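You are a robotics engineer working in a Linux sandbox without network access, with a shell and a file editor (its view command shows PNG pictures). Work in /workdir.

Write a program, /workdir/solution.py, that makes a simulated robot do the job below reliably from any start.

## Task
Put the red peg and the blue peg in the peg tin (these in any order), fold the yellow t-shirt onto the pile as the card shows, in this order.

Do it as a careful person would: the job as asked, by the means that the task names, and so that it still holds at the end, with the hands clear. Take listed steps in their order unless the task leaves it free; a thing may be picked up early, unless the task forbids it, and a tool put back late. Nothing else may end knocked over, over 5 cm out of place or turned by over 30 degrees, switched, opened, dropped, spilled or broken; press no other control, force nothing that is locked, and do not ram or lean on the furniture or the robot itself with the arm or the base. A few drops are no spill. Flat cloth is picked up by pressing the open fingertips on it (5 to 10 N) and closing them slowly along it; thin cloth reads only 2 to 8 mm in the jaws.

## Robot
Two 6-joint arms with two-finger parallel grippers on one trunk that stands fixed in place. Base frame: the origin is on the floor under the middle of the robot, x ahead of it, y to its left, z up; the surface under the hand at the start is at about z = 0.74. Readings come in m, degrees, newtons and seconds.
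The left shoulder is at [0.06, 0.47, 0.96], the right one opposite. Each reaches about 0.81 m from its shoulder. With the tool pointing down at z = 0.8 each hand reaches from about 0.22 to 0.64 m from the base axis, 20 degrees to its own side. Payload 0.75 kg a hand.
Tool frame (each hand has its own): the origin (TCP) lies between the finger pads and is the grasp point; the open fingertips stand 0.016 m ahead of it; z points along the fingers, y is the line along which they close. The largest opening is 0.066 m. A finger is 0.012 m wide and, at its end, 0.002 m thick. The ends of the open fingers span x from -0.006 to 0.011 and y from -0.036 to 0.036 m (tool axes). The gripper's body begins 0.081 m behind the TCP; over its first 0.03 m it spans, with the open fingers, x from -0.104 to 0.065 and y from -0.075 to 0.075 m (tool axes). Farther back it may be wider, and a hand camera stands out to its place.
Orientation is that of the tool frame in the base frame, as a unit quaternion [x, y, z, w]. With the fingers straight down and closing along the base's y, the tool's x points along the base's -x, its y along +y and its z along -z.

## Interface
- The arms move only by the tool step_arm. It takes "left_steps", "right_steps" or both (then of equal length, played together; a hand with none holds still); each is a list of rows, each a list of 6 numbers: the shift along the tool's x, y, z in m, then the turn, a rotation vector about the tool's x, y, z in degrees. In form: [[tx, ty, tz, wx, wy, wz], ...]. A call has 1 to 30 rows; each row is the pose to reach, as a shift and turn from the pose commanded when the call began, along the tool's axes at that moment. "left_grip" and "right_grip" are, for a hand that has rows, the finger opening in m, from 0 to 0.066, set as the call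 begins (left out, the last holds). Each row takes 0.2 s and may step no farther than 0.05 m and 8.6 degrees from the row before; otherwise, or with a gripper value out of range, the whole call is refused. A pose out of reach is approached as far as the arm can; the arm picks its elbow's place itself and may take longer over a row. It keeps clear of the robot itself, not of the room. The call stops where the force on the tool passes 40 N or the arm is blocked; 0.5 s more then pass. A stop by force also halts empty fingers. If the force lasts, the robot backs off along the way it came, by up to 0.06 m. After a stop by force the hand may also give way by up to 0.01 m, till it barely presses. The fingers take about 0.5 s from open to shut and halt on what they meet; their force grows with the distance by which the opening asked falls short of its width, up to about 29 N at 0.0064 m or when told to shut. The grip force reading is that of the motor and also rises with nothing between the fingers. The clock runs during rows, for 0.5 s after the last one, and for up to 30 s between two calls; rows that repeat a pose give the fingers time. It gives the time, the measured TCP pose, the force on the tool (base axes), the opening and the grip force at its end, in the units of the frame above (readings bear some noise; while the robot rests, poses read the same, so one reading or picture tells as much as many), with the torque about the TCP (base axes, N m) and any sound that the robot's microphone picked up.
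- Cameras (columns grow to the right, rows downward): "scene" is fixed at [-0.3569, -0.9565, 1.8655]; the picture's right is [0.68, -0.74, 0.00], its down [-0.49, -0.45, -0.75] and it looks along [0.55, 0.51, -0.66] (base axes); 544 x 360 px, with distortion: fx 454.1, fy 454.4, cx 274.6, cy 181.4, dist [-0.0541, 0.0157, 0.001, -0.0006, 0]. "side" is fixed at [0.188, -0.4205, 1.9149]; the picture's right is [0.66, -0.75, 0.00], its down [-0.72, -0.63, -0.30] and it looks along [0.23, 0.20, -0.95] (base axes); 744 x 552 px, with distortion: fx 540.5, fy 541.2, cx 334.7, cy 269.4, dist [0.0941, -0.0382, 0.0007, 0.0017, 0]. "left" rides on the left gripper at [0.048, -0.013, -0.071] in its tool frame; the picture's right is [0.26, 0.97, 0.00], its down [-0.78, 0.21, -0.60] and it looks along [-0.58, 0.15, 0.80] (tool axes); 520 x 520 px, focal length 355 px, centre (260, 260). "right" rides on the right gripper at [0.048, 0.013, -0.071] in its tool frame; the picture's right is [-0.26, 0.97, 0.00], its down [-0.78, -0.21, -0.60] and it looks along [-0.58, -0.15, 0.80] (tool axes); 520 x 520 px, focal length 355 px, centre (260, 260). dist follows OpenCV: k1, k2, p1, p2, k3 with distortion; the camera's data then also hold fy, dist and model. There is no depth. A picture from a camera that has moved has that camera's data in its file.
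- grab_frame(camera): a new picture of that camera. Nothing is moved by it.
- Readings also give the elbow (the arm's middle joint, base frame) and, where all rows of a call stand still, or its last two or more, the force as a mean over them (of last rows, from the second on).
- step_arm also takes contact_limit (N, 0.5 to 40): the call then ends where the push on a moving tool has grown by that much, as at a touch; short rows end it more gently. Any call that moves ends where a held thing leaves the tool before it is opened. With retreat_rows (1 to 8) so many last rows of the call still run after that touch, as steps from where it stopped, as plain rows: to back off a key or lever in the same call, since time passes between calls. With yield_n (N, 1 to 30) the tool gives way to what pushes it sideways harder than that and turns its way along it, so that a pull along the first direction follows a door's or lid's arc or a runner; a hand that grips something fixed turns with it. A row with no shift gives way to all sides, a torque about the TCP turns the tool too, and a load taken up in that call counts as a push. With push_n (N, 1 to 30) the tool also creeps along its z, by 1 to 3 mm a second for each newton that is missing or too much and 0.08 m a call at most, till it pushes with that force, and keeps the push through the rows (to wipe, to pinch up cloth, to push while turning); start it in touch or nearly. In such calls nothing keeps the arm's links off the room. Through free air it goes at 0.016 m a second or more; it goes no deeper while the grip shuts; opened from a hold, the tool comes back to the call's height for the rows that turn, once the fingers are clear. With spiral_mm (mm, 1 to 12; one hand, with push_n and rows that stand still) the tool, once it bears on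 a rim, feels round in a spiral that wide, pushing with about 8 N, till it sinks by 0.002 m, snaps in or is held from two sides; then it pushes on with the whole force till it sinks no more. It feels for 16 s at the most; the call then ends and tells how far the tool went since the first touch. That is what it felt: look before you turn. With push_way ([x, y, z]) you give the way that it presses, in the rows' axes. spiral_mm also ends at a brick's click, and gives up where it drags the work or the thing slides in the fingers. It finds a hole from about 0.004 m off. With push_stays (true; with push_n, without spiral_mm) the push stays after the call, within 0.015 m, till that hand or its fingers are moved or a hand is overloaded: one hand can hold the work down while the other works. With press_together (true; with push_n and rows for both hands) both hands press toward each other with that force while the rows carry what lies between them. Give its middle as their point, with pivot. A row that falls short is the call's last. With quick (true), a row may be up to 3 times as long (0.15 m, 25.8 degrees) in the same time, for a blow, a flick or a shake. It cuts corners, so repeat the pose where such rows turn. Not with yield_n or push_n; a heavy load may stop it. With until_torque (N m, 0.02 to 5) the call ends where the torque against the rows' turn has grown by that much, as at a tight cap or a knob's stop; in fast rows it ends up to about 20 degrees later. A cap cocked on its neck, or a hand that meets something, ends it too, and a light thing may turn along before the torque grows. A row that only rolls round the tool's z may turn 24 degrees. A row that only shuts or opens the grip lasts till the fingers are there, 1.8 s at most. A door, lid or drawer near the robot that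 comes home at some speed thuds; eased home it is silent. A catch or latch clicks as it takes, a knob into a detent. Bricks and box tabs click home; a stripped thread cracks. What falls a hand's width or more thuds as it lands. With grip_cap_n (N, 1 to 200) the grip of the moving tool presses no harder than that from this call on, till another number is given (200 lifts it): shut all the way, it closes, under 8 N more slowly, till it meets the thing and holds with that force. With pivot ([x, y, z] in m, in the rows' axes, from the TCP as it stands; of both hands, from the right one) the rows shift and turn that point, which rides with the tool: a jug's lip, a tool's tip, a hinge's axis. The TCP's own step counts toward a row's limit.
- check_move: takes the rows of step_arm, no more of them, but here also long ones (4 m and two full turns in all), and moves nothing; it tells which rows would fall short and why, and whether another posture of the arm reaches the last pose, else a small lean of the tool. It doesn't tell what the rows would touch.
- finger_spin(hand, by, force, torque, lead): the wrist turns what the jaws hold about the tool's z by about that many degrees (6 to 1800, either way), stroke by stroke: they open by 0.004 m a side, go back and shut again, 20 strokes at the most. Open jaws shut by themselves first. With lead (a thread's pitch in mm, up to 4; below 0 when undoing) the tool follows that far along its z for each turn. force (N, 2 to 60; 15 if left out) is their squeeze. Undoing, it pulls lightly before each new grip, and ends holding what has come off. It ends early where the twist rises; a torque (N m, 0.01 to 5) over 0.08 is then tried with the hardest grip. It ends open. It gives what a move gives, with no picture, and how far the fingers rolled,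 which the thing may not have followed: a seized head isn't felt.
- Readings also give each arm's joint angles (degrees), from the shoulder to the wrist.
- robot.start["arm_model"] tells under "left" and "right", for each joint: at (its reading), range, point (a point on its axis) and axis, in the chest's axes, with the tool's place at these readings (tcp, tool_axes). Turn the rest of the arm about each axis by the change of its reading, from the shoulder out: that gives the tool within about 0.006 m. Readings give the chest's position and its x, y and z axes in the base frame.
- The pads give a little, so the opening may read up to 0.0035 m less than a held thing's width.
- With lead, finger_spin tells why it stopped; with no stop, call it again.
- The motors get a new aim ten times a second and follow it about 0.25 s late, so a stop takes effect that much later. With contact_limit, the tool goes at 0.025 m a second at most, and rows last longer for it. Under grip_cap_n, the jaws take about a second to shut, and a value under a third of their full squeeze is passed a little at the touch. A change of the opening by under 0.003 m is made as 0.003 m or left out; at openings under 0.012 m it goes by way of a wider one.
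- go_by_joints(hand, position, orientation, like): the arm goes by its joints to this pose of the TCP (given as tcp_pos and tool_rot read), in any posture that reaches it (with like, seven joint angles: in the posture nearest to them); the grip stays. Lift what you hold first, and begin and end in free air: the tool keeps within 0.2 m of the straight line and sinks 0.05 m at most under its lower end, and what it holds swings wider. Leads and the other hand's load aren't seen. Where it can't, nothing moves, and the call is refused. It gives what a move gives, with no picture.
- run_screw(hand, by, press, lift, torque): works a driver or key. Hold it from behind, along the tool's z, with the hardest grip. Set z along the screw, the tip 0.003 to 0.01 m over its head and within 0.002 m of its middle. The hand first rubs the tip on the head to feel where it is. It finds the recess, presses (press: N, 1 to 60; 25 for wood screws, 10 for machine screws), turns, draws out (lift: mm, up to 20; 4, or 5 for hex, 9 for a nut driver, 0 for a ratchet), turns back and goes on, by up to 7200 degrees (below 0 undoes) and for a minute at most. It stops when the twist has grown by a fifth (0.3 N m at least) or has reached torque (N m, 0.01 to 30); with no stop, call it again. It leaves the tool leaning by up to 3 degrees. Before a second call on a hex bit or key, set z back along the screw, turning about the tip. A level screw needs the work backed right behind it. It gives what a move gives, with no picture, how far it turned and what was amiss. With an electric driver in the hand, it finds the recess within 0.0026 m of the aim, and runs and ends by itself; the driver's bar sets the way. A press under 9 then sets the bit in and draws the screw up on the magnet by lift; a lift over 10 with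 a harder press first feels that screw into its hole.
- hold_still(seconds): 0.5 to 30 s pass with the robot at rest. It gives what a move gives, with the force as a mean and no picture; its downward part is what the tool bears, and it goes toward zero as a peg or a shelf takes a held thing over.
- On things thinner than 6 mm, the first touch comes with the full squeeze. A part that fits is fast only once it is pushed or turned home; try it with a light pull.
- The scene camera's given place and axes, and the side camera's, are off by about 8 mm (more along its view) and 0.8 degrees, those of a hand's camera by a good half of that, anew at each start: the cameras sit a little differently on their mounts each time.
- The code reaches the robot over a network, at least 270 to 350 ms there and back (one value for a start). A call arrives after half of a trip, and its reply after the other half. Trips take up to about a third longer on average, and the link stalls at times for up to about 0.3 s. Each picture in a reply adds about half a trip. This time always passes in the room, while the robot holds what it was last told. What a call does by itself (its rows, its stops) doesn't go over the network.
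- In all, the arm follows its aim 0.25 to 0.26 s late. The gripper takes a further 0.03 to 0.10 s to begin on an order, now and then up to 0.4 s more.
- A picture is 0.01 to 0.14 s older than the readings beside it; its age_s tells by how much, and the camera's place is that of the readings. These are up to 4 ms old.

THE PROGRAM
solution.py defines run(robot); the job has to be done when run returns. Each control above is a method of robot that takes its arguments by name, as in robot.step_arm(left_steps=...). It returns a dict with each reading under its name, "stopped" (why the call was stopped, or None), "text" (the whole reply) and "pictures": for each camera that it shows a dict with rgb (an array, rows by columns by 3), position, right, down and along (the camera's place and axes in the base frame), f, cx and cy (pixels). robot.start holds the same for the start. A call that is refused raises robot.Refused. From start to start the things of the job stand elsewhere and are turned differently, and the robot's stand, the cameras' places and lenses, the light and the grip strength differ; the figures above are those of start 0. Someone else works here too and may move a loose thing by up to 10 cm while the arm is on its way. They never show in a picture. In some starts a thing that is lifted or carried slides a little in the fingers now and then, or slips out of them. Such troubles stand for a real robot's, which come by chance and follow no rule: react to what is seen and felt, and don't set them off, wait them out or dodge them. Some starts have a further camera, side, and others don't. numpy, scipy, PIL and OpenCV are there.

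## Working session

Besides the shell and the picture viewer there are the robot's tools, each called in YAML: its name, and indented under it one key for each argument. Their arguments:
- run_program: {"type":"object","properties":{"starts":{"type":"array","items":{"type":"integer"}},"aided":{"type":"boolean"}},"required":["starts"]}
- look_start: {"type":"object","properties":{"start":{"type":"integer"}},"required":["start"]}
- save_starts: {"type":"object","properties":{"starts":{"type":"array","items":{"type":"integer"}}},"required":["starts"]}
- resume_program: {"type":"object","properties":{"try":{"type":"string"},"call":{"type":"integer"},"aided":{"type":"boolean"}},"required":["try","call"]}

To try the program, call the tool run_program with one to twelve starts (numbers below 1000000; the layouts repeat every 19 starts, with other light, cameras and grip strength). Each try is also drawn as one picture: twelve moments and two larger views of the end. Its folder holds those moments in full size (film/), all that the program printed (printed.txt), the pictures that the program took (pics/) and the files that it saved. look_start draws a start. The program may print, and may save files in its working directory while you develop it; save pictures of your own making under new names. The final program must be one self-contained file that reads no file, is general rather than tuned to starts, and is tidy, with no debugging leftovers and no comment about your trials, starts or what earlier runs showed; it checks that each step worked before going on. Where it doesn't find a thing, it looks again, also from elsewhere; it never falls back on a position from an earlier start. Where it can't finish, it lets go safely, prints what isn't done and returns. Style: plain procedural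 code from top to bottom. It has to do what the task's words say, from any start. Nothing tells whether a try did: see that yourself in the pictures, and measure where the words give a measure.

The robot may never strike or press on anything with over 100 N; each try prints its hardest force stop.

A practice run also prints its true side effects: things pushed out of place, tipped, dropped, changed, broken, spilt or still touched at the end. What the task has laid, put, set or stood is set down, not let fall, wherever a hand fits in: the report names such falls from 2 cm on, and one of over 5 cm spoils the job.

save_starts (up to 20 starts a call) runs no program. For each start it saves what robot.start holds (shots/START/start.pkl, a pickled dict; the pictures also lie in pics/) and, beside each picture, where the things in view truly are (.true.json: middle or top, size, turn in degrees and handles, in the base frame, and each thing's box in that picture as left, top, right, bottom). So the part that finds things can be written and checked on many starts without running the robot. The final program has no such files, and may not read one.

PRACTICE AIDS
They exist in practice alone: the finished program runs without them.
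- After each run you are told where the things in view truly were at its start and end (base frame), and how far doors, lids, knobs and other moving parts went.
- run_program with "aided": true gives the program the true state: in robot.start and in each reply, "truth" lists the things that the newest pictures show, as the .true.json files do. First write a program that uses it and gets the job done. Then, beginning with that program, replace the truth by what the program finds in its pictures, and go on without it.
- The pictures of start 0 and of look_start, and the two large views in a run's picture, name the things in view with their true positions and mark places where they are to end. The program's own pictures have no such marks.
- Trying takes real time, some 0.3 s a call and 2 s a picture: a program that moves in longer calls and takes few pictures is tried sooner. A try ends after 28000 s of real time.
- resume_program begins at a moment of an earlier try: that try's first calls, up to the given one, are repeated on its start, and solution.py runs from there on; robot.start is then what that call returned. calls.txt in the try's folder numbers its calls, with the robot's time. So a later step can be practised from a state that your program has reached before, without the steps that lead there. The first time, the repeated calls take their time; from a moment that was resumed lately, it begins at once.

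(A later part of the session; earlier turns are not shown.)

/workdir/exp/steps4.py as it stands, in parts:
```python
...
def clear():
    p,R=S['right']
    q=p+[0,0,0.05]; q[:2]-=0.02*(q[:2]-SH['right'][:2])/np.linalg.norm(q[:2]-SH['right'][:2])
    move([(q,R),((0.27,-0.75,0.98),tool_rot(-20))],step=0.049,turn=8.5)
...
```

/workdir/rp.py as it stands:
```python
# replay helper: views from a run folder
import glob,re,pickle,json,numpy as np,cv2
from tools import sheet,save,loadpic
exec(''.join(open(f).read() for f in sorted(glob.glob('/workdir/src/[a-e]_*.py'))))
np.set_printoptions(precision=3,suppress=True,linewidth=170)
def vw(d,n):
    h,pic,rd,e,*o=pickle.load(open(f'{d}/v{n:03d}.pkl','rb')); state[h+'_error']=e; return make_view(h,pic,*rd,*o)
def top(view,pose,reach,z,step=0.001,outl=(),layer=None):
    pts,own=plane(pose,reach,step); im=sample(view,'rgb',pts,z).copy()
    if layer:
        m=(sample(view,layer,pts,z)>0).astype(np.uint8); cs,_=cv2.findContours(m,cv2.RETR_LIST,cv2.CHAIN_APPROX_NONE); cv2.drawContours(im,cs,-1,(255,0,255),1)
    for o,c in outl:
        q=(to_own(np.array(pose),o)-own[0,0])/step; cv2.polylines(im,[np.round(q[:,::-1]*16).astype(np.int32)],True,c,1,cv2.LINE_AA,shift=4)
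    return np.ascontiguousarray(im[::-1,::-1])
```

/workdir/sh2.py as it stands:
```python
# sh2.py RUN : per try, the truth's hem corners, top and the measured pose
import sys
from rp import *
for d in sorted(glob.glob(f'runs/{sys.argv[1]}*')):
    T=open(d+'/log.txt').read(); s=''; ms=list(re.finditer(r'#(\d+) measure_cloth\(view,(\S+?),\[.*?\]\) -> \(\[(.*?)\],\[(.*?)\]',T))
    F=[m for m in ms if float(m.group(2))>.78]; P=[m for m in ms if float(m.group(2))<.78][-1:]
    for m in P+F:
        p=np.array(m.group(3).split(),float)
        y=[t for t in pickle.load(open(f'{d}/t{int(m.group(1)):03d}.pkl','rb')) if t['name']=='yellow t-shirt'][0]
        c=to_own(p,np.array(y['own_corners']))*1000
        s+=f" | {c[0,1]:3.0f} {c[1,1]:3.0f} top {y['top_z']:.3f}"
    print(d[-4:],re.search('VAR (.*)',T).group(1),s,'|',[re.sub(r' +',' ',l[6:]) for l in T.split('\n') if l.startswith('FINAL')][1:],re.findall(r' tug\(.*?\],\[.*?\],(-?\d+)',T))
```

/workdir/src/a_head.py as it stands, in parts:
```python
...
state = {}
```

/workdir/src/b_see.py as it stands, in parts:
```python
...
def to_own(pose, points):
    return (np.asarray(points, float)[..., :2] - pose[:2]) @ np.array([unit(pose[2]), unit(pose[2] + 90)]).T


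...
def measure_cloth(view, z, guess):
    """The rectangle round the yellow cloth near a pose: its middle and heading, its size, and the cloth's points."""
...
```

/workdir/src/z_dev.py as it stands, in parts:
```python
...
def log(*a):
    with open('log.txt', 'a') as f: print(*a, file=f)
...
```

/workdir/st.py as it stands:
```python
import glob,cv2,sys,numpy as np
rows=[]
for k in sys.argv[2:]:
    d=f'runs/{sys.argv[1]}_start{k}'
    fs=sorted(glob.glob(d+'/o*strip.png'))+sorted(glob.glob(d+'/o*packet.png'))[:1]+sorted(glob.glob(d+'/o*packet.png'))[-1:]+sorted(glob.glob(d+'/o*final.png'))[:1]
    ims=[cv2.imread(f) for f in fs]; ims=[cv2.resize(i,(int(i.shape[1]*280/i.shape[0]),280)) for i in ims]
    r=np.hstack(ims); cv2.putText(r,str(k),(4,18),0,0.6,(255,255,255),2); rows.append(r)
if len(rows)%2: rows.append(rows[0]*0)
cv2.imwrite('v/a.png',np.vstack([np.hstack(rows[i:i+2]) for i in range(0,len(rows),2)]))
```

```bash
cd /workdir; python3 wp.py 067; python3 pr.py 067; python3 sh2.py 067; python3 st.py 067 1426 1435 1433 1443 1442 1431 1440 1438 1434 1423 1430 1338
```

```text
067_start1338 B shoulder [80. 83.] waist [79. 78.] mid [83. 85.] hem [77. 69.]
067_start1423 B shoulder [90. 91.] waist [66. 76.] mid [67. 76.] hem [73. 63.]
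067_start1426 A shoulder [89. 92.] waist [71. 77.] mid [76. 77.] hem [73. 64.]
067_start1430 A shoulder [85. 91.] waist [88. 82.] mid [82. 76.] hem [61. 81.]
067_start1431 B shoulder [87. 90.] waist [87. 87.] mid [88. 82.] hem [64. 86.]
067_start1433 A shoulder [81. 87.] waist [84. 79.] mid [84. 85.] hem [73. 72.]
067_start1434 A shoulder [90. 98.] waist [86. 87.] mid [87. 86.] hem [71. 79.]
067_start1435 B shoulder [93. 92.] waist [75. 81.] mid [81. 83.] hem [76. 70.]
067_start1438 B shoulder [78. 88.] waist [82. 80.] mid [82. 78.] hem [70. 72.]
067_start1440 A shoulder [90. 97.] waist [90. 83.] mid [88. 75.] hem [57. 88.]
067_start1442 A shoulder [94. 95.] waist [69. 77.] mid [67. 77.] hem [79. 61.]
067_start1443 B shoulder [77. 86.] waist [76. 70.] mid [79. 74.] hem [67. 75.]
B [84. 88. 78. 79. 80. 80. 71. 72.] [6. 3. 6. 5. 6. 4. 5. 7.]
A [88. 93. 81. 81. 81. 79. 69. 74.] [ 4.  4.  8.  3.  7.  4.  8. 10.]
067_start1338 stick L R far near [ 4 16 13 13] over pile [ 1 10  5 14] yaw 2.0
067_start1423 stick L R far near [13 25 27 23] over pile [23 14 -8  7] yaw 5.0
067_start1430 stick L R far near [ 9  4 16  4] over pile [10 -1  3 -1] yaw -4.0
067_start1431 stick L R far near [ 5  7 12  4] over pile [ 6 12 11 -1] yaw 4.0
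067_start1433 stick L R far near [ 6 19 16  4] over pile [ 4  8 10  4] yaw -4.0
067_start1434 stick L R far near [11 17 19  5] over pile [25  0  5  0] yaw 2.0
067_start1435 stick L R far near [ 4 15 10  6] over pile [ 7  6  9 -1] yaw 2.0
067_start1438 stick L R far near [ 5 15 17 10] over pile [17 -1  7  4] yaw 5.0
067_start1440 stick L R far near [ 7 14 14  4] over pile [24  8  3  3] yaw 5.0
067_start1442 stick L R far near [14 17 17 24] over pile [29  8  0  6] yaw -7.0
067_start1443 stick L R far near [ 2 15 15  7] over pile [ 5  4 13 -5] yaw 5.0
[[ 6. 15. 16.  6. 10.  8.  5.  3.]
 [13. 19. 19. 23. 25. 12. 11.  7.]
 [14. 25. 27. 24. 29. 14. 13. 14.]]
1338 B  |  11   0 top 0.783 | -20 -12 top 0.822 | [] []
1423 B  |  15   6 top 0.782 | -39 -32 top 0.829 | -34 -27 top 0.825 | -30 -24 top 0.829 | ['[-4. 8.] -7.5 [211. 204.] 0.809 askew 23', '[-10. 8.] -7.5 [208. 203.] 0.797 askew 23'] ['180', '180']
1426 A  | -51 -65 top 0.797 | [] []
1430 A  |   2   3 top 0.791 |  68 -20 top 0.830 | [] []
1431 B  |   6  -7 top 0.785 |  43 -19 top 0.819 |  38 -21 top 0.826 | ['[ 1. -1.] 4.5 [223. 195.] 0.856 askew 10'] ['-90']
1433 A  |  20  -0 top 0.783 |  -5 -14 top 0.821 | [] []
1434 A  |  11   6 top 0.782 |  18 -26 top 0.825 | [] []
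1435 B  |   9  22 top 0.788 |  68 -37 top 0.827 | [] []
1438 B  |   1 -15 top 0.785 |  79 -14 top 0.824 | [] []
1440 A  |   5 -11 top 0.787 |  48 -16 top 0.829 |  50 -18 top 0.828 | ['[-3. 8.] 5.0 [219. 205.] 0.93 askew 18'] ['-90']
1442 A  |  35  27 top 0.780 | -65 -53 top 0.828 | -65 -55 top 0.824 | ['[ 0. 12.] -3.5 [212. 209.] 0.883 askew 19'] ['180']
1443 B  |  13   7 top 0.791 | -17 -18 top 0.819 | -18 -20 top 0.821 | ['[4. 1.] 2.5 [222. 184.] 0.939 askew 8'] ['-90']Traceback (most recent call last):
  File "/workdir/st.py", line 9, in <module>
    cv2.imwrite('v/a.png',np.vstack([np.hstack(rows[i:i+2]) for i in range(0,len(rows),2)]))
                          ~~~~~~~~~^^^^^^^^^^^^^^^^^^^^^^^^^^^^^^^^^^^^^^^^^^^^^^^^^^^^^^^^
    return _nx.concatenate(arrs, 0, dtype=dtype, casting=casting)
           ~~~~~~~~~~~~~~~^^^^^^^^^^^^^^^^^^^^^^^^^^^^^^^^^^^^^^^
ValueError: all the input array dimensions except for the concatenation axis must match exactly, but along dimension 1, the array at index 0 has size 1571 and the array at index 1 has size 1818
```

View /workdir/v/a.png

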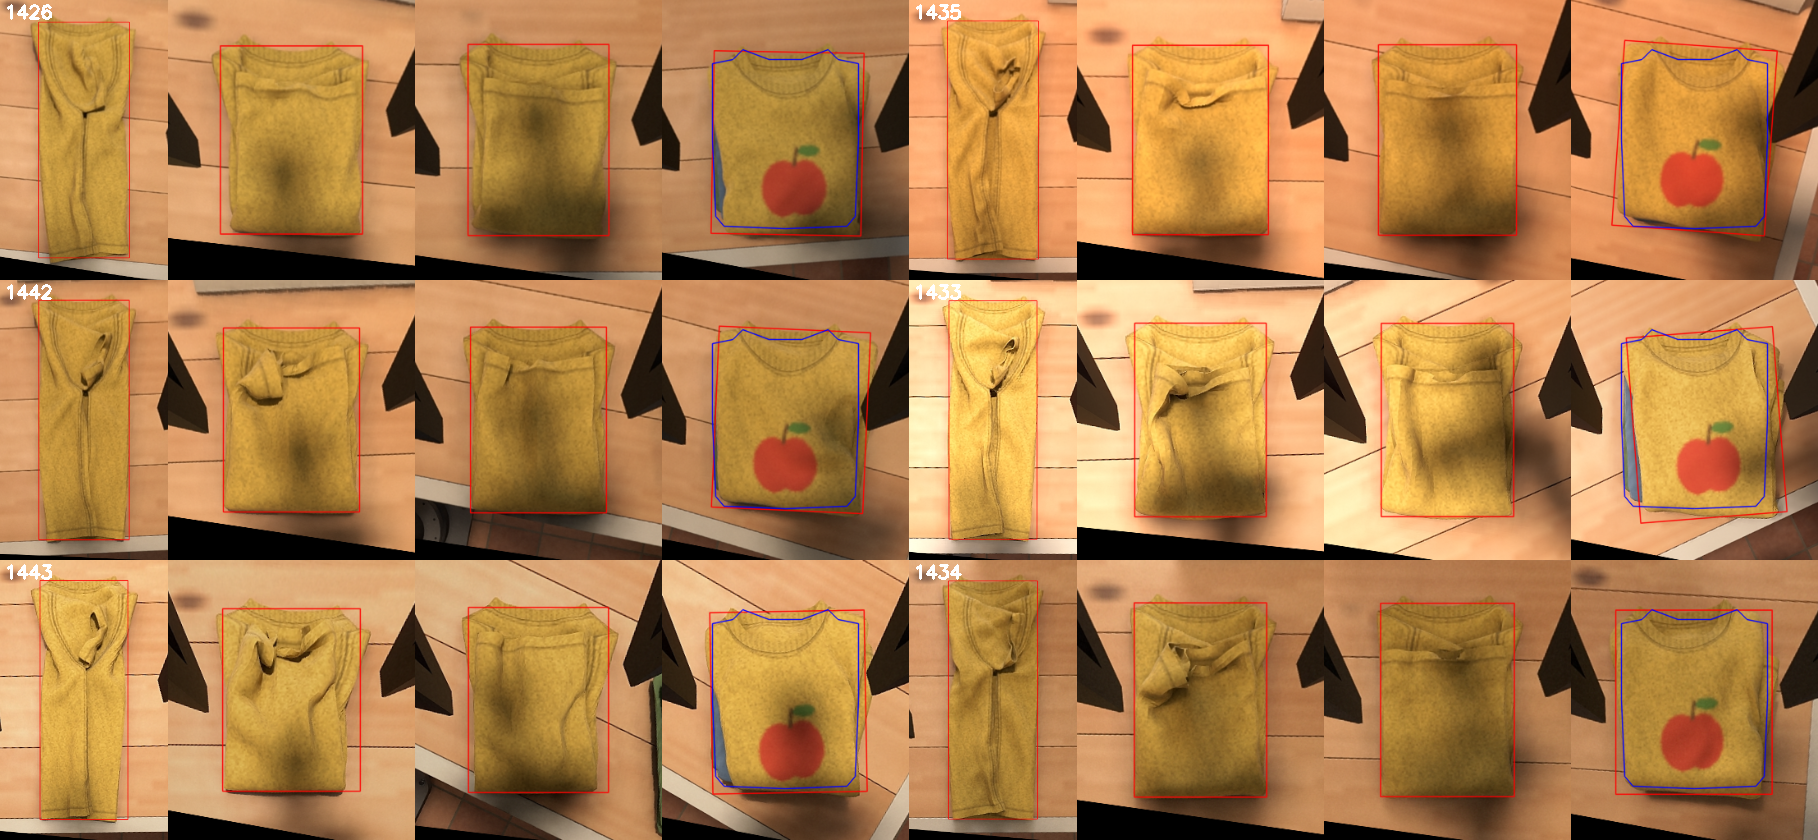

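```bash
cd /workdir; python3 - <<'E'
s=open('st.py').read()
s=s.replace("if len(rows)%2:","W=max(r.shape[1] for r in rows); rows=[np.pad(r,((0,0),(0,W-r.shape[1]),(0,0))) for r in rows]\nif len(rows)%2:")
open('st.py','w').write(s)
E
python3 st.py 067 1426 1442 1440 1423 1434 1433; grep -n "fold_hem_up" -B22 -A45 runs/067_start1426/log.txt | cut -c1-150 | grep -v "F=\[.*gap=0.06[56]" | head -60
```

```text
88-      mv t=130.2 #75 p=[ 0.4102 -0.1862  0.7989] d=[ -6  -1 -11] F=[0.2, 0.1, -5.8] gap=0.0267  
89-130.2 #75 gather([ 0.457 -0.182  3.943],-0.0275,0.0390) -> None
91-132.2 #77 edge_offset(view,[ 0.275 -0.191  0.741],183.9427,0.7440) -> -0.0010
93-134.0 #79 edge_offset(view,[ 0.276 -0.191  0.741],183.9427,0.7440) -> 0.0000
99-140.4 #84 press([ 0.299 -0.189  0.761],#,5.5000) -> [-0.002 -0.002 -0.009]
100-      mv t=142.0 #85 p=[ 0.294  -0.1884  0.7598] d=[-7  3  9] F=[-12.0, -9.9, 22.1] gap=0.054  
101-      mv t=143.8 #86 p=[ 0.3034 -0.1888  0.7594] d=[0 0 0] F=[1.1, 2.0, 1.1] gap=0.0394 STOP stopped in row 1 (right hand): the held thing left th
102-      mv t=144.9 #87 p=[ 0.3057 -0.1881  0.759 ] d=[-3  2  5] F=[-6.4, -4.2, 11.6] gap=0.0255  
103-      mv t=146.4 #88 p=[ 0.3107 -0.1862  0.7591] d=[-1  4  6] F=[-6.7, -4.4, 15.4] gap=0.0156  
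104-      mv t=147.9 #89 p=[ 0.3141 -0.1847  0.7597] d=[0 5 7] F=[-6.0, -4.8, 13.4] gap=0.0073  
105-147.9 #89 pinch_edge([ 0.276 -0.191  0.741],[0.998 0.069 0.   ],#,0.8000,#) -> [ 0.315 -0.188  0.741]
106-      mv t=150.6 #90 p=[ 0.4123 -0.1807  0.8797] d=[-1 -1 -1] F=[-9.1, -4.7, -0.2] gap=0.0062  
107-      mv t=153.1 #91 p=[ 0.5391 -0.1676  0.7867] d=[-5  0  0] F=[-9.1, -5.8, 3.0] gap=0.0062  
108-      mv t=155.1 #92 p=[ 0.5876 -0.1634  0.7881] d=[-4  1 -1] F=[-14.8, -8.2, 1.8] gap=0.0252  
109-      mv t=156.4 #93 p=[ 0.5856 -0.167   0.8178] d=[ -6  -3 -21] F=[2.2, 1.7, -5.0] gap=0.0252  
110:156.4 #93 fold_hem_up([ 0.457 -0.182  3.943],0.4252) -> True
112-160.1 #95 measure_cloth(view,0.7520,[ 0.567 -0.175  3.943]) -> ([ 0.544 -0.172 -0.057],[0.235 0.165],#)
117-168.5 #99 slide([ 0.544 -0.172 -0.057],[ 0.414 -0.239 -4.64 ],0,0,0.0060) -> None
119-170.9 #101 measure_cloth(view,0.7520,[ 0.414 -0.239 -4.64 ]) -> ([ 0.41  -0.239  0.36 ],[0.241 0.166],#)
129-186.6 #111 measure_cloth(view,0.7520,[ 0.41  -0.239  0.36 ]) -> ([ 0.507 -0.261 30.36 ],[0.175 0.224],#)
134-194.7 #115 slide([ 0.507 -0.261 30.36 ],[ 0.414 -0.239 -4.64 ],0,0,0.0060) -> None
136-196.9 #117 measure_cloth(view,0.7520,[ 0.414 -0.239 -4.64 ]) -> ([ 0.408 -0.238  0.86 ],[0.17  0.234],#)
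146-212.3 #127 measure_cloth(view,0.7520,[ 0.408 -0.238  0.86 ]) -> ([ 0.49  -0.236  1.36 ],[0.178 0.229],#)
151-220.1 #131 slide([ 0.49  -0.236  1.36 ],[ 0.414 -0.239 -4.64 ],0,0,0.0060) -> None
153-222.4 #133 measure_cloth(view,0.7520,[ 0.414 -0.239 -4.64 ]) -> ([ 0.411 -0.241 -5.14 ],[0.174 0.232],#)
```

View /workdir/v/a.png

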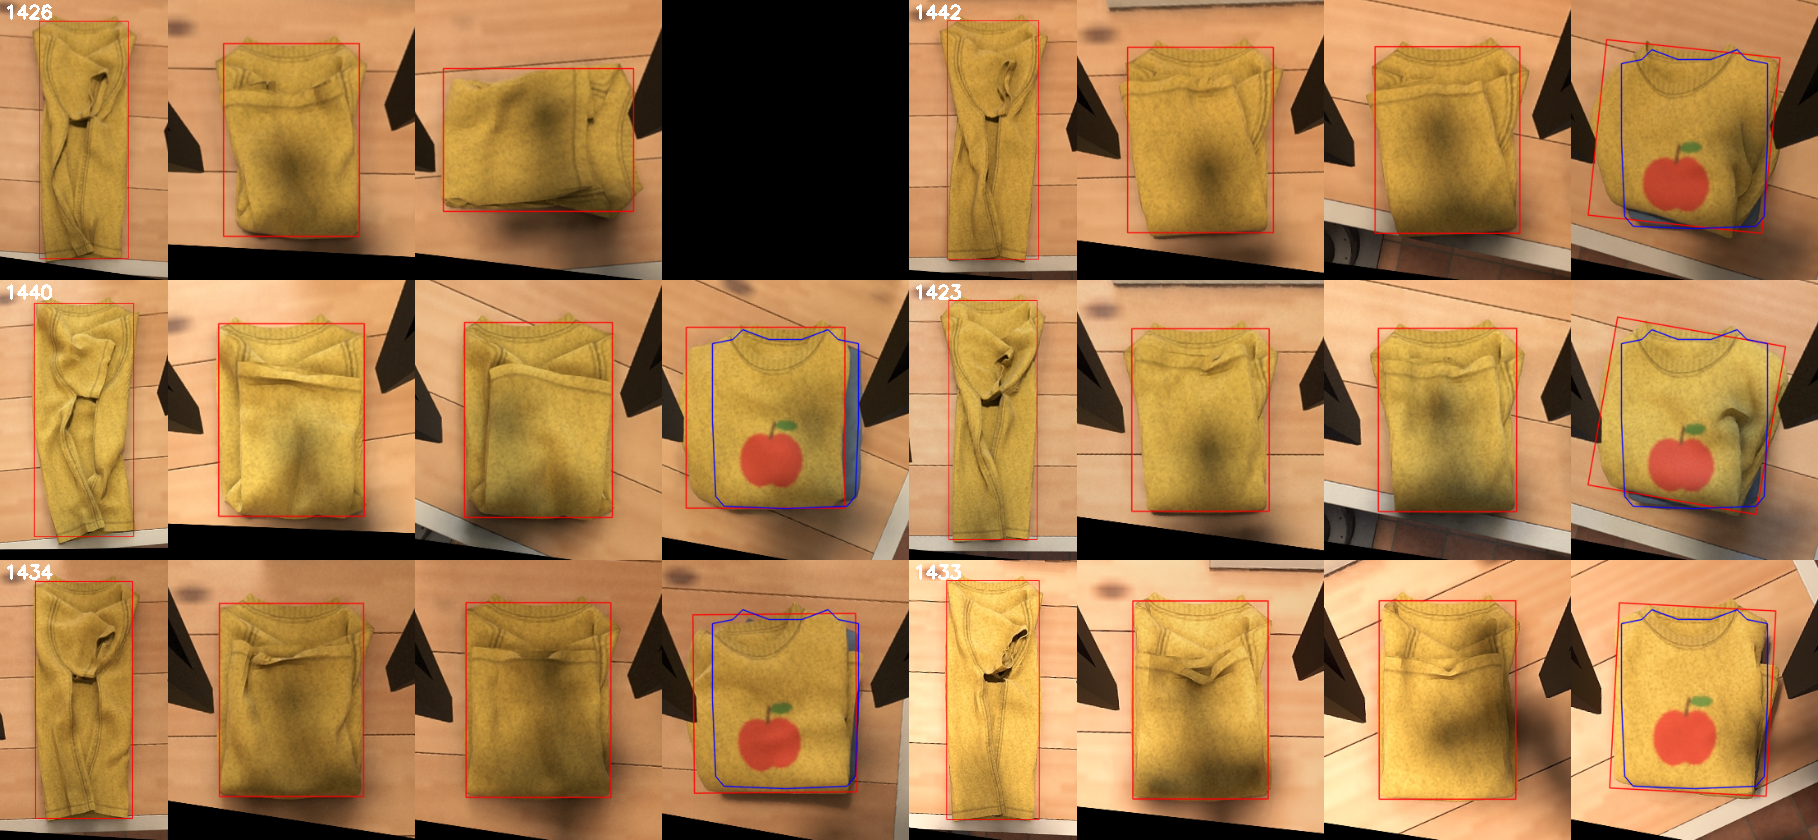

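```bash
cd /workdir; grep -n "def measure_cloth" -A32 src/b_see.py; python3 - <<'E'
from rp import *
for r in '052 057 058 063 064 065 066 067'.split():
  out=[]
  for d in sorted(glob.glob(f'runs/{r}*')):
    T=open(d+'/log.txt').read()
    ms=list(re.finditer(r'measure_cloth\(view,0.7520,\[(.*?)\]\) -> \(\[(.*?)\],\[(.*?)\]',T))
    prev=None; w=(0,0)
    for m in ms:
        g,p=np.array(m.group(1).split(),float),np.array(m.group(2).split(),float)
        if prev is not None and np.allclose(g,prev,atol=0.002): w=max(w,(round(np.linalg.norm(p[:2]-g[:2])*1000),round(p[2]-g[2])))
        prev=p
    out.append(w)
  print(r,out)
E
```

```text
240:def measure_cloth(view, z, guess):
241-    """The rectangle round the yellow cloth near a pose: its middle and heading, its size, and the cloth's points."""
242-    view["printed"] = np.maximum(view["yellow"], view["red"])
243-    patches = blobs(view, "printed", z, guess, 0.32)
244-    if not patches or len(patches[0]) < 3000:
245-        return None
246-    best = None
247-    for heading in guess[2] + np.arange(-30, 30.1, 0.5):
248-        low, high = np.percentile(to_own(np.array([0, 0, heading]), patches[0]), (1, 99), axis=0)
249-        if best is None or np.prod(high - low) < np.prod(best[1]):
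250-            best = np.array([*to_base((0, 0, heading), (low + high) / 2), heading]), high - low
251-    return best[0], best[1] / 0.98, patches[0]
252-
253-
254-def edge_offset(view, point, outward, z):
255-    """How far beyond a point, in the direction `outward`, the yellow cloth ends; None if that doesn't show."""
256-    points, own = plane((point[0], point[1], outward), (0.045, 0.015), 0.001)
257-    profile = sample(view, "yellow", points, z).mean(1)
258-    end = int(np.argmax(np.cumsum(profile)))
259-    return own[end, 0, 0] if profile[:end].sum() > 5 and profile[end:].sum() < -5 else None
260-
261-
262-def find_pile(view):
263-    """Pose of the folded shirt on top of the pile (middle, heading to the collar), or None."""
264-    z = PILE_TOP - 0.008
265-    pose = search_outline(view, "cool", FOLDED, z, (0.45, -0.6, 0), 0.35, range(-90, 90, 6), 0.006)[0]
266-    turns = [half + turn for half in (0, 180) for turn in range(-6, 7)]
267-    pose, agree, shown = search_outline(view, "cool", FOLDED, z, pose, 0.02, turns, 0.002)
268-    pose[2] = wrap(pose[2])
269-    return fit_outline([view], "cool", FOLDED, z, pose) if agree > 0.7 and shown > 0.5 else None
270-
271-
272-def find_tin(view, near, reach):
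052 [(1, 0), (0, 0), (0, 0), (1, 0), (1, 0), (1, 0), (0, 1), (1, 0), (1, 0), (0, 0), (9, 6), (1, 0)]
057 [(1, 0), (1, 0), (0, 0), (1, 0), (1, 0), (93, -30), (0, 0), (1, 0), (1, 0), (1, 0), (0, 0), (1, 0)]
058 [(0, 0), (1, 0), (0, 0), (0, 0), (1, 0), (1, -1), (0, 0), (1, 0), (0, 0), (1, 1), (0, 0), (1, 0)]
063 [(1, 1), (1, 0), (1, 0), (1, 0), (1, 0), (88, -30), (1, 0), (0, 0), (2, 0), (3, -1), (1, 0), (0, 0)]
064 [(0, 0), (1, 0), (0, 0), (1, 0), (1, 0), (1, -1), (1, 0), (1, 0), (1, 1), (1, 0), (1, 1), (2, 0)]
065 [(1, 0), (1, 0), (0, 0), (1, 0), (1, 0), (4, 1), (1, 0), (1, 0), (0, 0), (0, 0), (1, 0), (2, 0)]
066 [(0, 0), (0, 0), (0, 1), (1, 0), (0, 0), (1, 1), (1, 0), (0, 0), (0, 0), (1, 0), (1, 0), (2, 2)]
067 [(1, 0), (1, 0), (99, 30), (1, 0), (1, 0), (0, 0), (1, 0), (1, 0), (0, 0), (2, 1), (1, 0), (1, 0)]
```

```bash
cd /workdir; python3 - <<'E'
s=open('src/b_see.py').read()
s=s.replace("""    for heading in guess[2] + np.arange(-30, 30.1, 0.5):
        low, high = np.percentile(to_own(np.array([0, 0, heading]), patches[0]), (1, 99), axis=0)
        if best is None or np.prod(high - low) < np.prod(best[1]):
""","""    for heading in guess[2] + np.arange(-90, 90, 0.5):
        low, high = np.percentile(to_own(np.array([0, 0, heading]), patches[0]), (1, 99), axis=0)
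        lengthwise = np.argmax(high - low) == 0
        if lengthwise and (best is None or np.prod(high - low) < np.prod(best[1])):
""")
open('src/b_see.py','w').write(s)
E
cat > t60.py <<'E'
from rp import *
import time,sys
n=0
for d in sorted(glob.glob('runs/067*'))+sorted(glob.glob('runs/066*'))+sorted(glob.glob('runs/063_start1407'))+sorted(glob.glob('runs/057_start1335'))+sorted(glob.glob('runs/064*')):
    T=open(d+'/log.txt').read()
    state.clear()
    for f in sorted(glob.glob(d+'/v*.pkl'))[:3]:
        if pickle.load(open(f,'rb'))[0]=='right': vw(d,int(f[-7:-4]))
    for m in re.finditer(r'#(\d+) measure_cloth\(view,(\S+?),\[(.*?)\]\) -> \(\[(.*?)\],\[(.*?)\]',T):
        g,p,s=[np.array(m.group(i).split(),float) for i in (3,4,5)]
        v=vw(d,int(m.group(1))); t=time.time(); r=measure_cloth(v,float(m.group(2)),g); t=time.time()-t; n+=1
        if abs(r[0][2]-p[2])>3 or np.abs(r[1]-s).max()>0.006: print(d,m.group(1),p,s,'->',r[0],r[1])
print(n,t)
E
python3 t60.py
```

```text
runs/067_start1423 132 [ 0.46  -0.604  4.737] [0.208 0.208] -> [ 0.461 -0.604 94.237] [0.208 0.208]
runs/067_start1426 111 [ 0.507 -0.261 30.36 ] [0.175 0.224] -> [  0.505  -0.26  -53.14 ] [0.228 0.163]
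runs/067_start1426 117 [ 0.408 -0.238  0.86 ] [0.17  0.234] -> [  0.407  -0.238 -88.64 ] [0.234 0.17 ]
runs/067_start1426 127 [ 0.49  -0.236  1.36 ] [0.178 0.229] -> [ 0.491 -0.236 89.86 ] [0.228 0.178]
runs/067_start1426 133 [ 0.411 -0.241 -5.14 ] [0.174 0.232] -> [ 0.411 -0.241 84.36 ] [0.232 0.173]
runs/063_start1407 172 [  0.505  -0.244 -30.643] [0.232 0.172] -> [  0.505  -0.247 -40.643] [0.221 0.161]
runs/057_start1335 190 [ 0.383 -0.445 -9.384] [0.188 0.219] -> [ 0.381 -0.447 67.616] [0.208 0.171]
runs/057_start1335 196 [ 0.305 -0.492  7.116] [0.172 0.212] -> [ 0.305 -0.492 98.116] [0.212 0.172]
runs/057_start1335 202 [ 0.305 -0.487 16.616] [0.171 0.217] -> [  0.304  -0.487 106.116] [0.217 0.171]
244 0.07971429824829102
```

```bash
cd /workdir; sed -i 's/guess\[2\] + np.arange(-90, 90, 0.5)/guess[2] + np.arange(-75, 75.1, 0.5)/' src/b_see.py; python3 t60.py; grep -n SLEEVE_END src/*.py; cat src/a_head.py src/b_see.py
```

```text
runs/067_start1426 111 [ 0.507 -0.261 30.36 ] [0.175 0.224] -> [  0.505  -0.26  -53.14 ] [0.228 0.163]
runs/067_start1426 117 [ 0.408 -0.238  0.86 ] [0.17  0.234] -> [  0.399  -0.237 -79.64 ] [0.241 0.175]
runs/067_start1426 127 [ 0.49  -0.236  1.36 ] [0.178 0.229] -> [ 0.491 -0.237 75.86 ] [0.231 0.203]
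runs/067_start1426 133 [ 0.411 -0.241 -5.14 ] [0.174 0.232] -> [  0.4   -0.24 -79.64] [0.24 0.19]
runs/063_start1407 172 [  0.505  -0.244 -30.643] [0.232 0.172] -> [  0.505  -0.247 -40.643] [0.221 0.161]
runs/057_start1335 190 [ 0.383 -0.445 -9.384] [0.188 0.219] -> [ 0.381 -0.447 67.616] [0.208 0.171]
runs/057_start1335 196 [ 0.305 -0.492  7.116] [0.172 0.212] -> [ 0.303 -0.493 95.116] [0.214 0.171]
runs/057_start1335 202 [ 0.305 -0.487 16.616] [0.171 0.217] -> [ 0.301 -0.49  95.116] [0.224 0.185]
244 0.09185290336608887
src/e_shirt.py:5:SLEEVE_END = np.array([0.312, -0.017])          # the pinched place of the left sleeve is laid here
src/e_shirt.py:192:            end = on(shirt, *SLEEVE_END * [1, side], 0.017)
"""Puts two pegs in their tin, then folds a t-shirt onto a pile.

The left hand does the pegs and the right hand the shirt.  Everything is found with the hand
cameras: first from above, then from close by just before the fingers touch it.
"""
from itertools import product

import cv2
import numpy as np
from scipy.optimize import least_squares
from scipy.spatial.transform import Rotation

TABLE = 0.74
UP = np.array([0.0, 0.0, 1.0])
OPEN = 0.066
TIP = 0.016                                     # the fingertips stand this far ahead of the TCP
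SHOULDER = {"left": np.array([0.06, 0.47, 0.96]), "right": np.array([0.06, -0.47, 0.96])}
MIRROR = {"left": -1, "right": 1}

# Outlines in each thing's own frame.  For garments the first axis runs from hem to collar.
HALF_SHIRT = [(0.0, 0.168), (0.262, 0.168), (0.249, 0.21), (0.342, 0.262), (0.415, 0.14),
              (0.435, 0.075), (0.45, 0.06), (0.435, 0.0)]
SHIRT = np.array(HALF_SHIRT + [(u, -v) for u, v in HALF_SHIRT[-2::-1]])
NECK = np.array([0.44, 0.06])                   # the left end of the collar
SLEEVE_GRIP = np.array([0.317, 0.209])          # the place pinched on the left sleeve
SLEEVE_ANGLE = 27.3
HALF_FOLDED = [(-0.108, 0.0), (-0.105, 0.075), (-0.093, 0.085), (0.0, 0.089), (0.093, 0.089), (0.098, 0.064),
               (0.11, 0.052), (0.098, 0.02)]
FOLDED = np.array(HALF_FOLDED + [(u, -v) for u, v in HALF_FOLDED[:0:-1]])
HALF_TIN = [(0.07, 0.029), (0.064, 0.035), (-0.064, 0.035), (-0.07, 0.029)]
TIN = np.array(HALF_TIN + [(-u, -v) for u, v in HALF_TIN])
TIN_RIM = TABLE + 0.035
PEG_TOP = TABLE + 0.016
PILE_TOP = TABLE + 0.042

FOCAL, CENTRE = 355.0, np.array([260, 260])     # of the hand cameras, in pixels
WOOD = np.array([0.27, 0.32])                   # the table's usual colour: log of red to green, and of green to blue
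# The open fingers in the right hand's picture, tip corner first; the left hand's is its mirror image.
FINGERS = [np.array([(141, 222), (155, 248), (103, 580), (-60, 580), (-60, 326)]),
           np.array([(378, 165), (381, 198), (580, 560), (580, 179)])]
# What the left hand's fingers and a peg between them hide of its picture.
HELD_PEG = np.array([(-60, 250), (205, 165), (240, -60), (440, -60), (365, 190), (580, 340), (580, 580), (-60, 580)])

state = {}


# ---------------------------------------------------------------- plane geometry

def unit(angle):
    return np.array([np.cos(np.radians(angle)), np.sin(np.radians(angle))])


def wrap(angle, period=360.0):
    return (angle + period / 2) % period - period / 2


def bearing(vector):
    return float(np.degrees(np.arctan2(vector[1], vector[0])))


def to_base(pose, points):
    """Base x, y of points given in the frame of a pose (x, y, heading)."""
    return np.asarray(pose[:2]) + np.asarray(points, float) @ np.array([unit(pose[2]), unit(pose[2] + 90)])


def to_own(pose, points):
    return (np.asarray(points, float)[..., :2] - pose[:2]) @ np.array([unit(pose[2]), unit(pose[2] + 90)]).T


def turned(pose, point, angle):
    """A pose turned about a point of its own frame."""
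    return np.array([*(to_base(pose, point) - to_base((0, 0, pose[2] + angle), point)), pose[2] + angle])


def at_height(xy, z):
    return np.array([xy[0], xy[1], z])


def on(pose, u, v, height=0.0):
    """The base point over a place given in a pose's frame."""
    return at_height(to_base(pose, (u, v)), TABLE + height)


def way(heading):
    return at_height(unit(heading), 0)


# ---------------------------------------------------------------- pictures

def finger_outlines(hand):
    return [f if hand == "right" else f * [-1, 1] + [519, 0] for f in FINGERS]


def locate_fingers(hand, grey):
    """Finds the dark, open fingertips in all pictures so far, and from them how the camera sits on its mount."""
    state[hand + "_brightest"] = np.maximum(state.get(hand + "_brightest", grey), grey)
    brightest = cv2.copyMakeBorder(state[hand + "_brightest"], 20, 20, 20, 20, cv2.BORDER_REPLICATE)
    bell = cv2.getGaussianKernel(121, 30, cv2.CV_32F)
    outlines, rows, moved = [], [], []
    for outline, depth in zip(finger_outlines(hand), (0.1012, 0.0912)):
        col, row = outline[0] + 20
        shape = cv2.fillPoly(np.zeros((121, 121), np.float32), [(outline - outline[0] + 60).astype(np.int32)], 1)
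        edge = (cv2.GaussianBlur(shape, (0, 0), 8) - cv2.GaussianBlur(shape, (0, 0), 1)) * (bell @ bell.T)
        match = cv2.matchTemplate(brightest[row - 115:row + 116, col - 115:col + 116], edge - edge.mean(), cv2.TM_CCORR)
        _, best, _, place = cv2.minMaxLoc(match)
        if best < 0.2 * np.abs(edge).sum():
            return
        shift = np.array(place) - 55
        outlines.append(outline + shift)
        x, y = (outlines[-1][0] - CENTRE) / FOCAL
        rows += [(-1, 0, x), (0, -1, y)]
        moved += list(shift * depth / FOCAL)
    state[hand + "_fingers"] = outlines
    state[hand + "_mount"] = np.linalg.lstsq(np.array(rows), np.array(moved), rcond=None)[0]


def wrist_error(hand, position, orientation):
    """The turn from the tool's orientation as it is read to the true one."""
    along = orientation[:, 2]
    across = at_height(unit(bearing(position - 0.2 * along - SHOULDER[hand]) + 90), 0)
    turn = np.radians(state.get(hand + "_error", np.zeros(3))) @ np.array([across, np.cross(across, along), along])
    return Rotation.from_rotvec(turn).as_matrix()


def hulls(mask):
    """A mask with each of its larger patches filled out to its convex hull."""
    closed = cv2.morphologyEx(mask.astype(np.uint8), cv2.MORPH_CLOSE, np.ones((5, 5)))
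    filled = np.zeros_like(closed)
    for contour in cv2.findContours(closed, cv2.RETR_EXTERNAL, cv2.CHAIN_APPROX_NONE)[0]:
        if len(contour) > 100:
            cv2.fillConvexPoly(filled, cv2.convexHull(contour), 1)
    return filled > 0


def colour_cast(warm, gold, green):
    """How much warmer than usual a picture shows the bare table."""
    wood = (green > 0.75 * np.percentile(green, 90)) & (gold - 0.7 * warm < 0.33) & (warm > 0)
    return np.clip([np.median(warm[wood]), np.median(gold[wood])] - WOOD, 0, 0.3) if wood.sum() > 1000 else np.zeros(2)


def make_view(hand, picture, position, orientation, is_open=True):
    """A picture with its camera's data and a layer for each colour: 1 where it is, -1 where not, 0 where hidden."""
    view = {"hand": hand, "tool": (position, orientation), "f": picture["f"], "centre": np.array([picture["cx"], picture["cy"]]),
            "axes": np.array([picture["right"], picture["down"], picture["along"]], float),
            "position": np.array(picture["position"], float), "rgb": picture["rgb"]}
    red, green, blue = cv2.split(cv2.GaussianBlur(picture["rgb"].astype(np.float32), (0, 0), 1.0) + 4)
    view["grey"] = np.log(red + green + blue)
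    free = np.ones(picture["rgb"].shape[:2], np.uint8)
    if is_open:
        locate_fingers(hand, view["grey"])
        for outline in state.get(hand + "_fingers", finger_outlines(hand)):
            cv2.fillPoly(free, [outline.astype(np.int32)], 0)
        free = cv2.erode(free, np.ones((17, 17) if hand + "_fingers" in state else (61, 61), np.uint8))
    else:
        cv2.fillPoly(free, [HELD_PEG.astype(np.int32)], 0)
    warm, gold = np.log(red / green), np.log(green / blue)
    cast = state.setdefault(hand + "_cast", colour_cast(warm, gold, green))
    warm, gold = warm - cast[0], gold - cast[1]
    lit = np.maximum(np.maximum(red, green), blue) > 30
    yellow, glare = gold - 0.7 * warm, green > 180                          # colours are paler in glare
    wood = max(np.median(np.append(yellow[(green > 120) & (gold > 0.17) & (yellow < 0.33)], 0.2)), 0.12)
    view["free"] = free.astype(np.float32)
    for name, mask in (("yellow", lit & (warm > -0.02) & np.where(glare, yellow > 0.1 + 1.5 * wood, (yellow > 0.4) & (gold > 0.5))),
                       ("red", lit & (warm > 0.55) & (warm - gold > 0.4)),
                       ("blue", lit & (warm + gold < -0.08) & (gold < np.where(green > 110, 0, -0.12))),
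                       ("cool", lit & (warm + gold < 0.15)),
                       ("green", hulls((free > 0) & (green > 20) & (warm < 0.05) & (red < 190) & (gold > 0) & (gold < 0.6)
                                       & (gold - warm > 0.09)))):
        view[name] = np.where(mask, 1, -1).astype(np.float32) * view["free"]
    return view


def sample(view, layer, points, z):
    """A layer of the picture at base points x, y on the height z; 0 where it doesn't show them."""
    tcp, turn = view["tool"][0], wrist_error(view["hand"], *view["tool"])
    points = np.concatenate([points, np.full(points.shape[:-1] + (1,), z)], -1)
    rays = ((points - tcp) @ turn + tcp - view["position"]) @ view["axes"].T - state.get(view["hand"] + "_mount", 0)
    pixels = (view["centre"] - 0.5 + view["f"] * rays[..., :2] / np.maximum(rays[..., 2:], 1e-3)).astype(np.float32)
    return cv2.remap(view[layer], np.clip(pixels, -9, 9999), None, cv2.INTER_LINEAR)


def plane(pose, reach, step):
    """A grid of base points around a pose, along its axes, and the same in its own frame."""
    reach = np.broadcast_to(reach, 2)
    own = np.stack(np.meshgrid(*[np.arange(-round(r / step), round(r / step) + 1) * step for r in reach],
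                               indexing="ij"), -1)
    return to_base(pose, own), own


def search_outline(view, layer, outline, z, guess, shift, turns, step, left_of=-1.0):
    """Best pose of an outline within `shift` of a guess, turned by one of `turns`.

    Only its part left of `left_of` counts.  Also gives how well the picture agrees with it (-1 to 1)
    and the share of it that the picture shows.
    """
    margin = 0.02
    half = np.round((np.abs(outline).max(0) + margin) / step).astype(int)
    inside = np.zeros(2 * half + 1, np.uint8)
    cv2.fillPoly(inside, [np.round((outline / step + half)[:, ::-1] * 16).astype(np.int32)], 1, shift=4)
    around = cv2.distanceTransform(1 - inside, cv2.DIST_L2, 3) < margin / step
    shape = np.where(inside > 0, 1, -1.0 * around).astype(np.float32)
    shape[:, (np.arange(shape.shape[1]) - half[1]) * step < left_of] = 0
    best = None
    for heading in guess[2] + np.array(turns, float):
        points, _ = plane((guess[0], guess[1], heading), (half + round(shift / step)) * step, step)
        seen = sample(view, layer, points, z)
        agree = cv2.matchTemplate(seen, shape, cv2.TM_CCORR)
        shown = cv2.matchTemplate(np.abs(seen), np.abs(shape), cv2.TM_CCORR)
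        _, score, _, (col, row) = cv2.minMaxLoc(agree - (0.5 if shift > 0.05 else 0.9) * shown)
        if best is None or score > best[0]:
            best = (score, np.array([*points[row + half[0], col + half[1]], heading]), agree[row, col], shown[row, col])
    return best[1], best[2] / max(best[3], 1), best[3] / np.abs(shape).sum()


def fit_outline(views, layer, outline, z, pose, left_of=-1.0, freedom=1, wrists=([],)):
    """Pulls an outline from a nearby pose onto the edges in the views.

    `freedom` tells which of x, y and heading may change.
    With first guesses `wrists`, the wrist's error (pitch, side, roll) is fitted along with it and kept.
    """
    edge = np.concatenate([np.linspace(a, b, int(np.linalg.norm(b - a) / 0.004) + 2)[:-1]
                           for a, b in zip(outline, np.roll(outline, -1, 0))])
    edge = edge[edge[:, 1] > left_of]
    for view in views:
        mask = (view[layer] > 0).astype(np.uint8)
        view["distance"] = cv2.distanceTransform(mask, cv2.DIST_L2, 5) - cv2.distanceTransform(1 - mask, cv2.DIST_L2, 5)
        view["clear"] = cv2.erode(view["free"], np.ones((9, 9)), borderValue=0)

    def posed(values):
        if len(values) > 3:
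            state[views[0]["hand"] + "_error"] = values[3:]
        return pose + values[:3] * [0.01, 0.01, 1] * freedom

    def misfit(values):
        points = to_base(posed(values), edge)[None]
        return np.concatenate([sample(v, "distance", points, z)[0] * (sample(v, "clear", points, z)[0] > 0.99)
                               * (v["position"][2] - z) / 0.4 for v in views] + [0.3 * values])

    def slopes(values):
        return np.stack([misfit(values + d) - misfit(values - d) for d in 0.1 * np.eye(len(values))], 1) / 0.2

    fits = []
    for wrist in wrists:
        rough = least_squares(misfit, np.append(np.zeros(3), wrist), slopes, loss="cauchy", f_scale=8, max_nfev=30)
        fits.append(least_squares(misfit, rough.x, slopes, loss="cauchy", f_scale=2, max_nfev=30))
    return posed(min(fits, key=lambda fit: fit.cost).x)


def calibrate(views, far, near, layer, outline, z):
    """Finds the wrist's error from an outline that seems to lie at `far` in the first view, from high up,
    and at `near` in the second, from close by.  Gives its true pose.
    """
    hand, high, low = views[0]["hand"], views[0]["tool"][0], views[1]["tool"][0]
    lean = np.degrees((far - near)[:2] / (high[2] - low[2]))
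    azimuth = bearing(high - SHOULDER[hand])
    wrist = state.get(hand + "_error", np.zeros(3)) + [lean @ unit(azimuth), lean @ unit(azimuth + 90), 0]
    guesses = [wrist] + [wrist * [0.5, 1, 1] + [0, 0, roll] for roll in (-4, 4)]
    return fit_outline(views, layer, outline, z, near, wrists=guesses)


def blobs(view, layer, z, centre, reach, step=0.002):
    """The connected patches of one colour around a place, as arrays of base points, largest first."""
    points, _ = plane((centre[0], centre[1], 0), reach, step)
    mask = cv2.morphologyEx((sample(view, layer, points, z) > 0).astype(np.uint8), cv2.MORPH_OPEN, np.ones((3, 3)))
    count, labels = cv2.connectedComponents(mask)
    return sorted((points[labels == k] for k in range(1, count)), key=len, reverse=True)


def find_shirt(view, left_of=-1.0):
    """Pose of the open shirt or of its left part (middle of the hem, heading to the collar), or None."""
    pose = search_outline(view, "yellow", SHIRT, TABLE, (0.3, -0.25, 0), 0.3, range(-40, 41, 5), 0.006, left_of)[0]
    pose, agree, shown = search_outline(view, "yellow", SHIRT, TABLE, pose, 0.05, range(-16, 17, 2), 0.004, left_of)
    return fit_outline([view], "yellow", SHIRT, TABLE + 0.002, pose, left_of) if agree > 0.75 and shown > 0.45 else None


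def find_sleeve(view, shirt, side, turns=(0,)):
    """The pose of a shirt whose sleeve would lie as it does in a close view, or None."""
    fits = [search_outline(view, "yellow", SHIRT, TABLE + 0.002, turned(shirt, SLEEVE_GRIP * [1, side], angle), 0.05, [0], 0.002)
            for angle in turns]
    pose, agree, _ = max(fits, key=lambda fit: fit[1])
    return fit_outline([view], "yellow", SHIRT, TABLE + 0.002, pose, freedom=(1, 1, len(turns) > 1)) if agree > 0.8 else None


def measure_cloth(view, z, guess):
    """The rectangle round the yellow cloth near a pose: its middle and heading, its size, and the cloth's points."""
    view["printed"] = np.maximum(view["yellow"], view["red"])
    patches = blobs(view, "printed", z, guess, 0.32)
    if not patches or len(patches[0]) < 3000:
        return None
    best = None
    for heading in guess[2] + np.arange(-75, 75.1, 0.5):
        low, high = np.percentile(to_own(np.array([0, 0, heading]), patches[0]), (1, 99), axis=0)
        lengthwise = np.argmax(high - low) == 0
        if lengthwise and (best is None or np.prod(high - low) < np.prod(best[1])):
            best = np.array([*to_base((0, 0, heading), (low + high) / 2), heading]), high - low
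    return best[0], best[1] / 0.98, patches[0]


def edge_offset(view, point, outward, z):
    """How far beyond a point, in the direction `outward`, the yellow cloth ends; None if that doesn't show."""
    points, own = plane((point[0], point[1], outward), (0.045, 0.015), 0.001)
    profile = sample(view, "yellow", points, z).mean(1)
    end = int(np.argmax(np.cumsum(profile)))
    return own[end, 0, 0] if profile[:end].sum() > 5 and profile[end:].sum() < -5 else None


def find_pile(view):
    """Pose of the folded shirt on top of the pile (middle, heading to the collar), or None."""
    z = PILE_TOP - 0.008
    pose = search_outline(view, "cool", FOLDED, z, (0.45, -0.6, 0), 0.35, range(-90, 90, 6), 0.006)[0]
    turns = [half + turn for half in (0, 180) for turn in range(-6, 7)]
    pose, agree, shown = search_outline(view, "cool", FOLDED, z, pose, 0.02, turns, 0.002)
    pose[2] = wrap(pose[2])
    return fit_outline([view], "cool", FOLDED, z, pose) if agree > 0.7 and shown > 0.5 else None


def find_tin(view, near, reach):
    """Pose of the tin's rim, or None."""
    pose = search_outline(view, "green", TIN, TIN_RIM, (near[0], near[1], 0), reach, range(0, 180, 8), 0.004)[0]
    pose, agree, shown = search_outline(view, "green", TIN, TIN_RIM, pose, 0.012, range(-8, 9), 0.001)
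    return fit_outline([view], "green", TIN, TIN_RIM, pose) if agree > 0.6 and shown > 0.45 else None


def find_peg(view, colour, near, reach):
    """Pose of a peg (middle, heading to its head) found by its coloured head and its two legs, or None."""
    z = PEG_TOP - 0.003
    heads = [b for b in blobs(view, colour, z, near, reach, 0.001) if 250 < len(b) < 1500]
    if not heads:
        return None
    head = heads[0]
    middle = head.mean(0)
    axis = bearing(np.linalg.eigh(np.cov(head.T))[1][:, 1])
    across = np.arange(-12, 13) * 0.001
    legs = np.cos(np.pi * (np.abs(across) - 0.004) / 0.004) * (np.abs(across) < 0.009)
    legs -= legs.mean()
    best = None
    for heading in [axis + half + turn for half in (0, 180) for turn in range(-16, 17, 2)]:
        points, _ = plane((*(middle - 0.043 * unit(heading)), heading), (0.02, 0.015), 0.001)
        shown = sample(view, "free", points, z).min(1) > 0.99
        if shown.sum() > 12:
            profile = np.median(sample(view, "grey", points, z)[shown], 0)
            score = np.correlate(profile, legs).max()
            if best is None or score > best[0]:
                best = (score, heading)
    if best is None or best[0] < 1.0:
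        return None
    return np.array([*(middle - 0.027 * unit(best[1])), best[1]])
```

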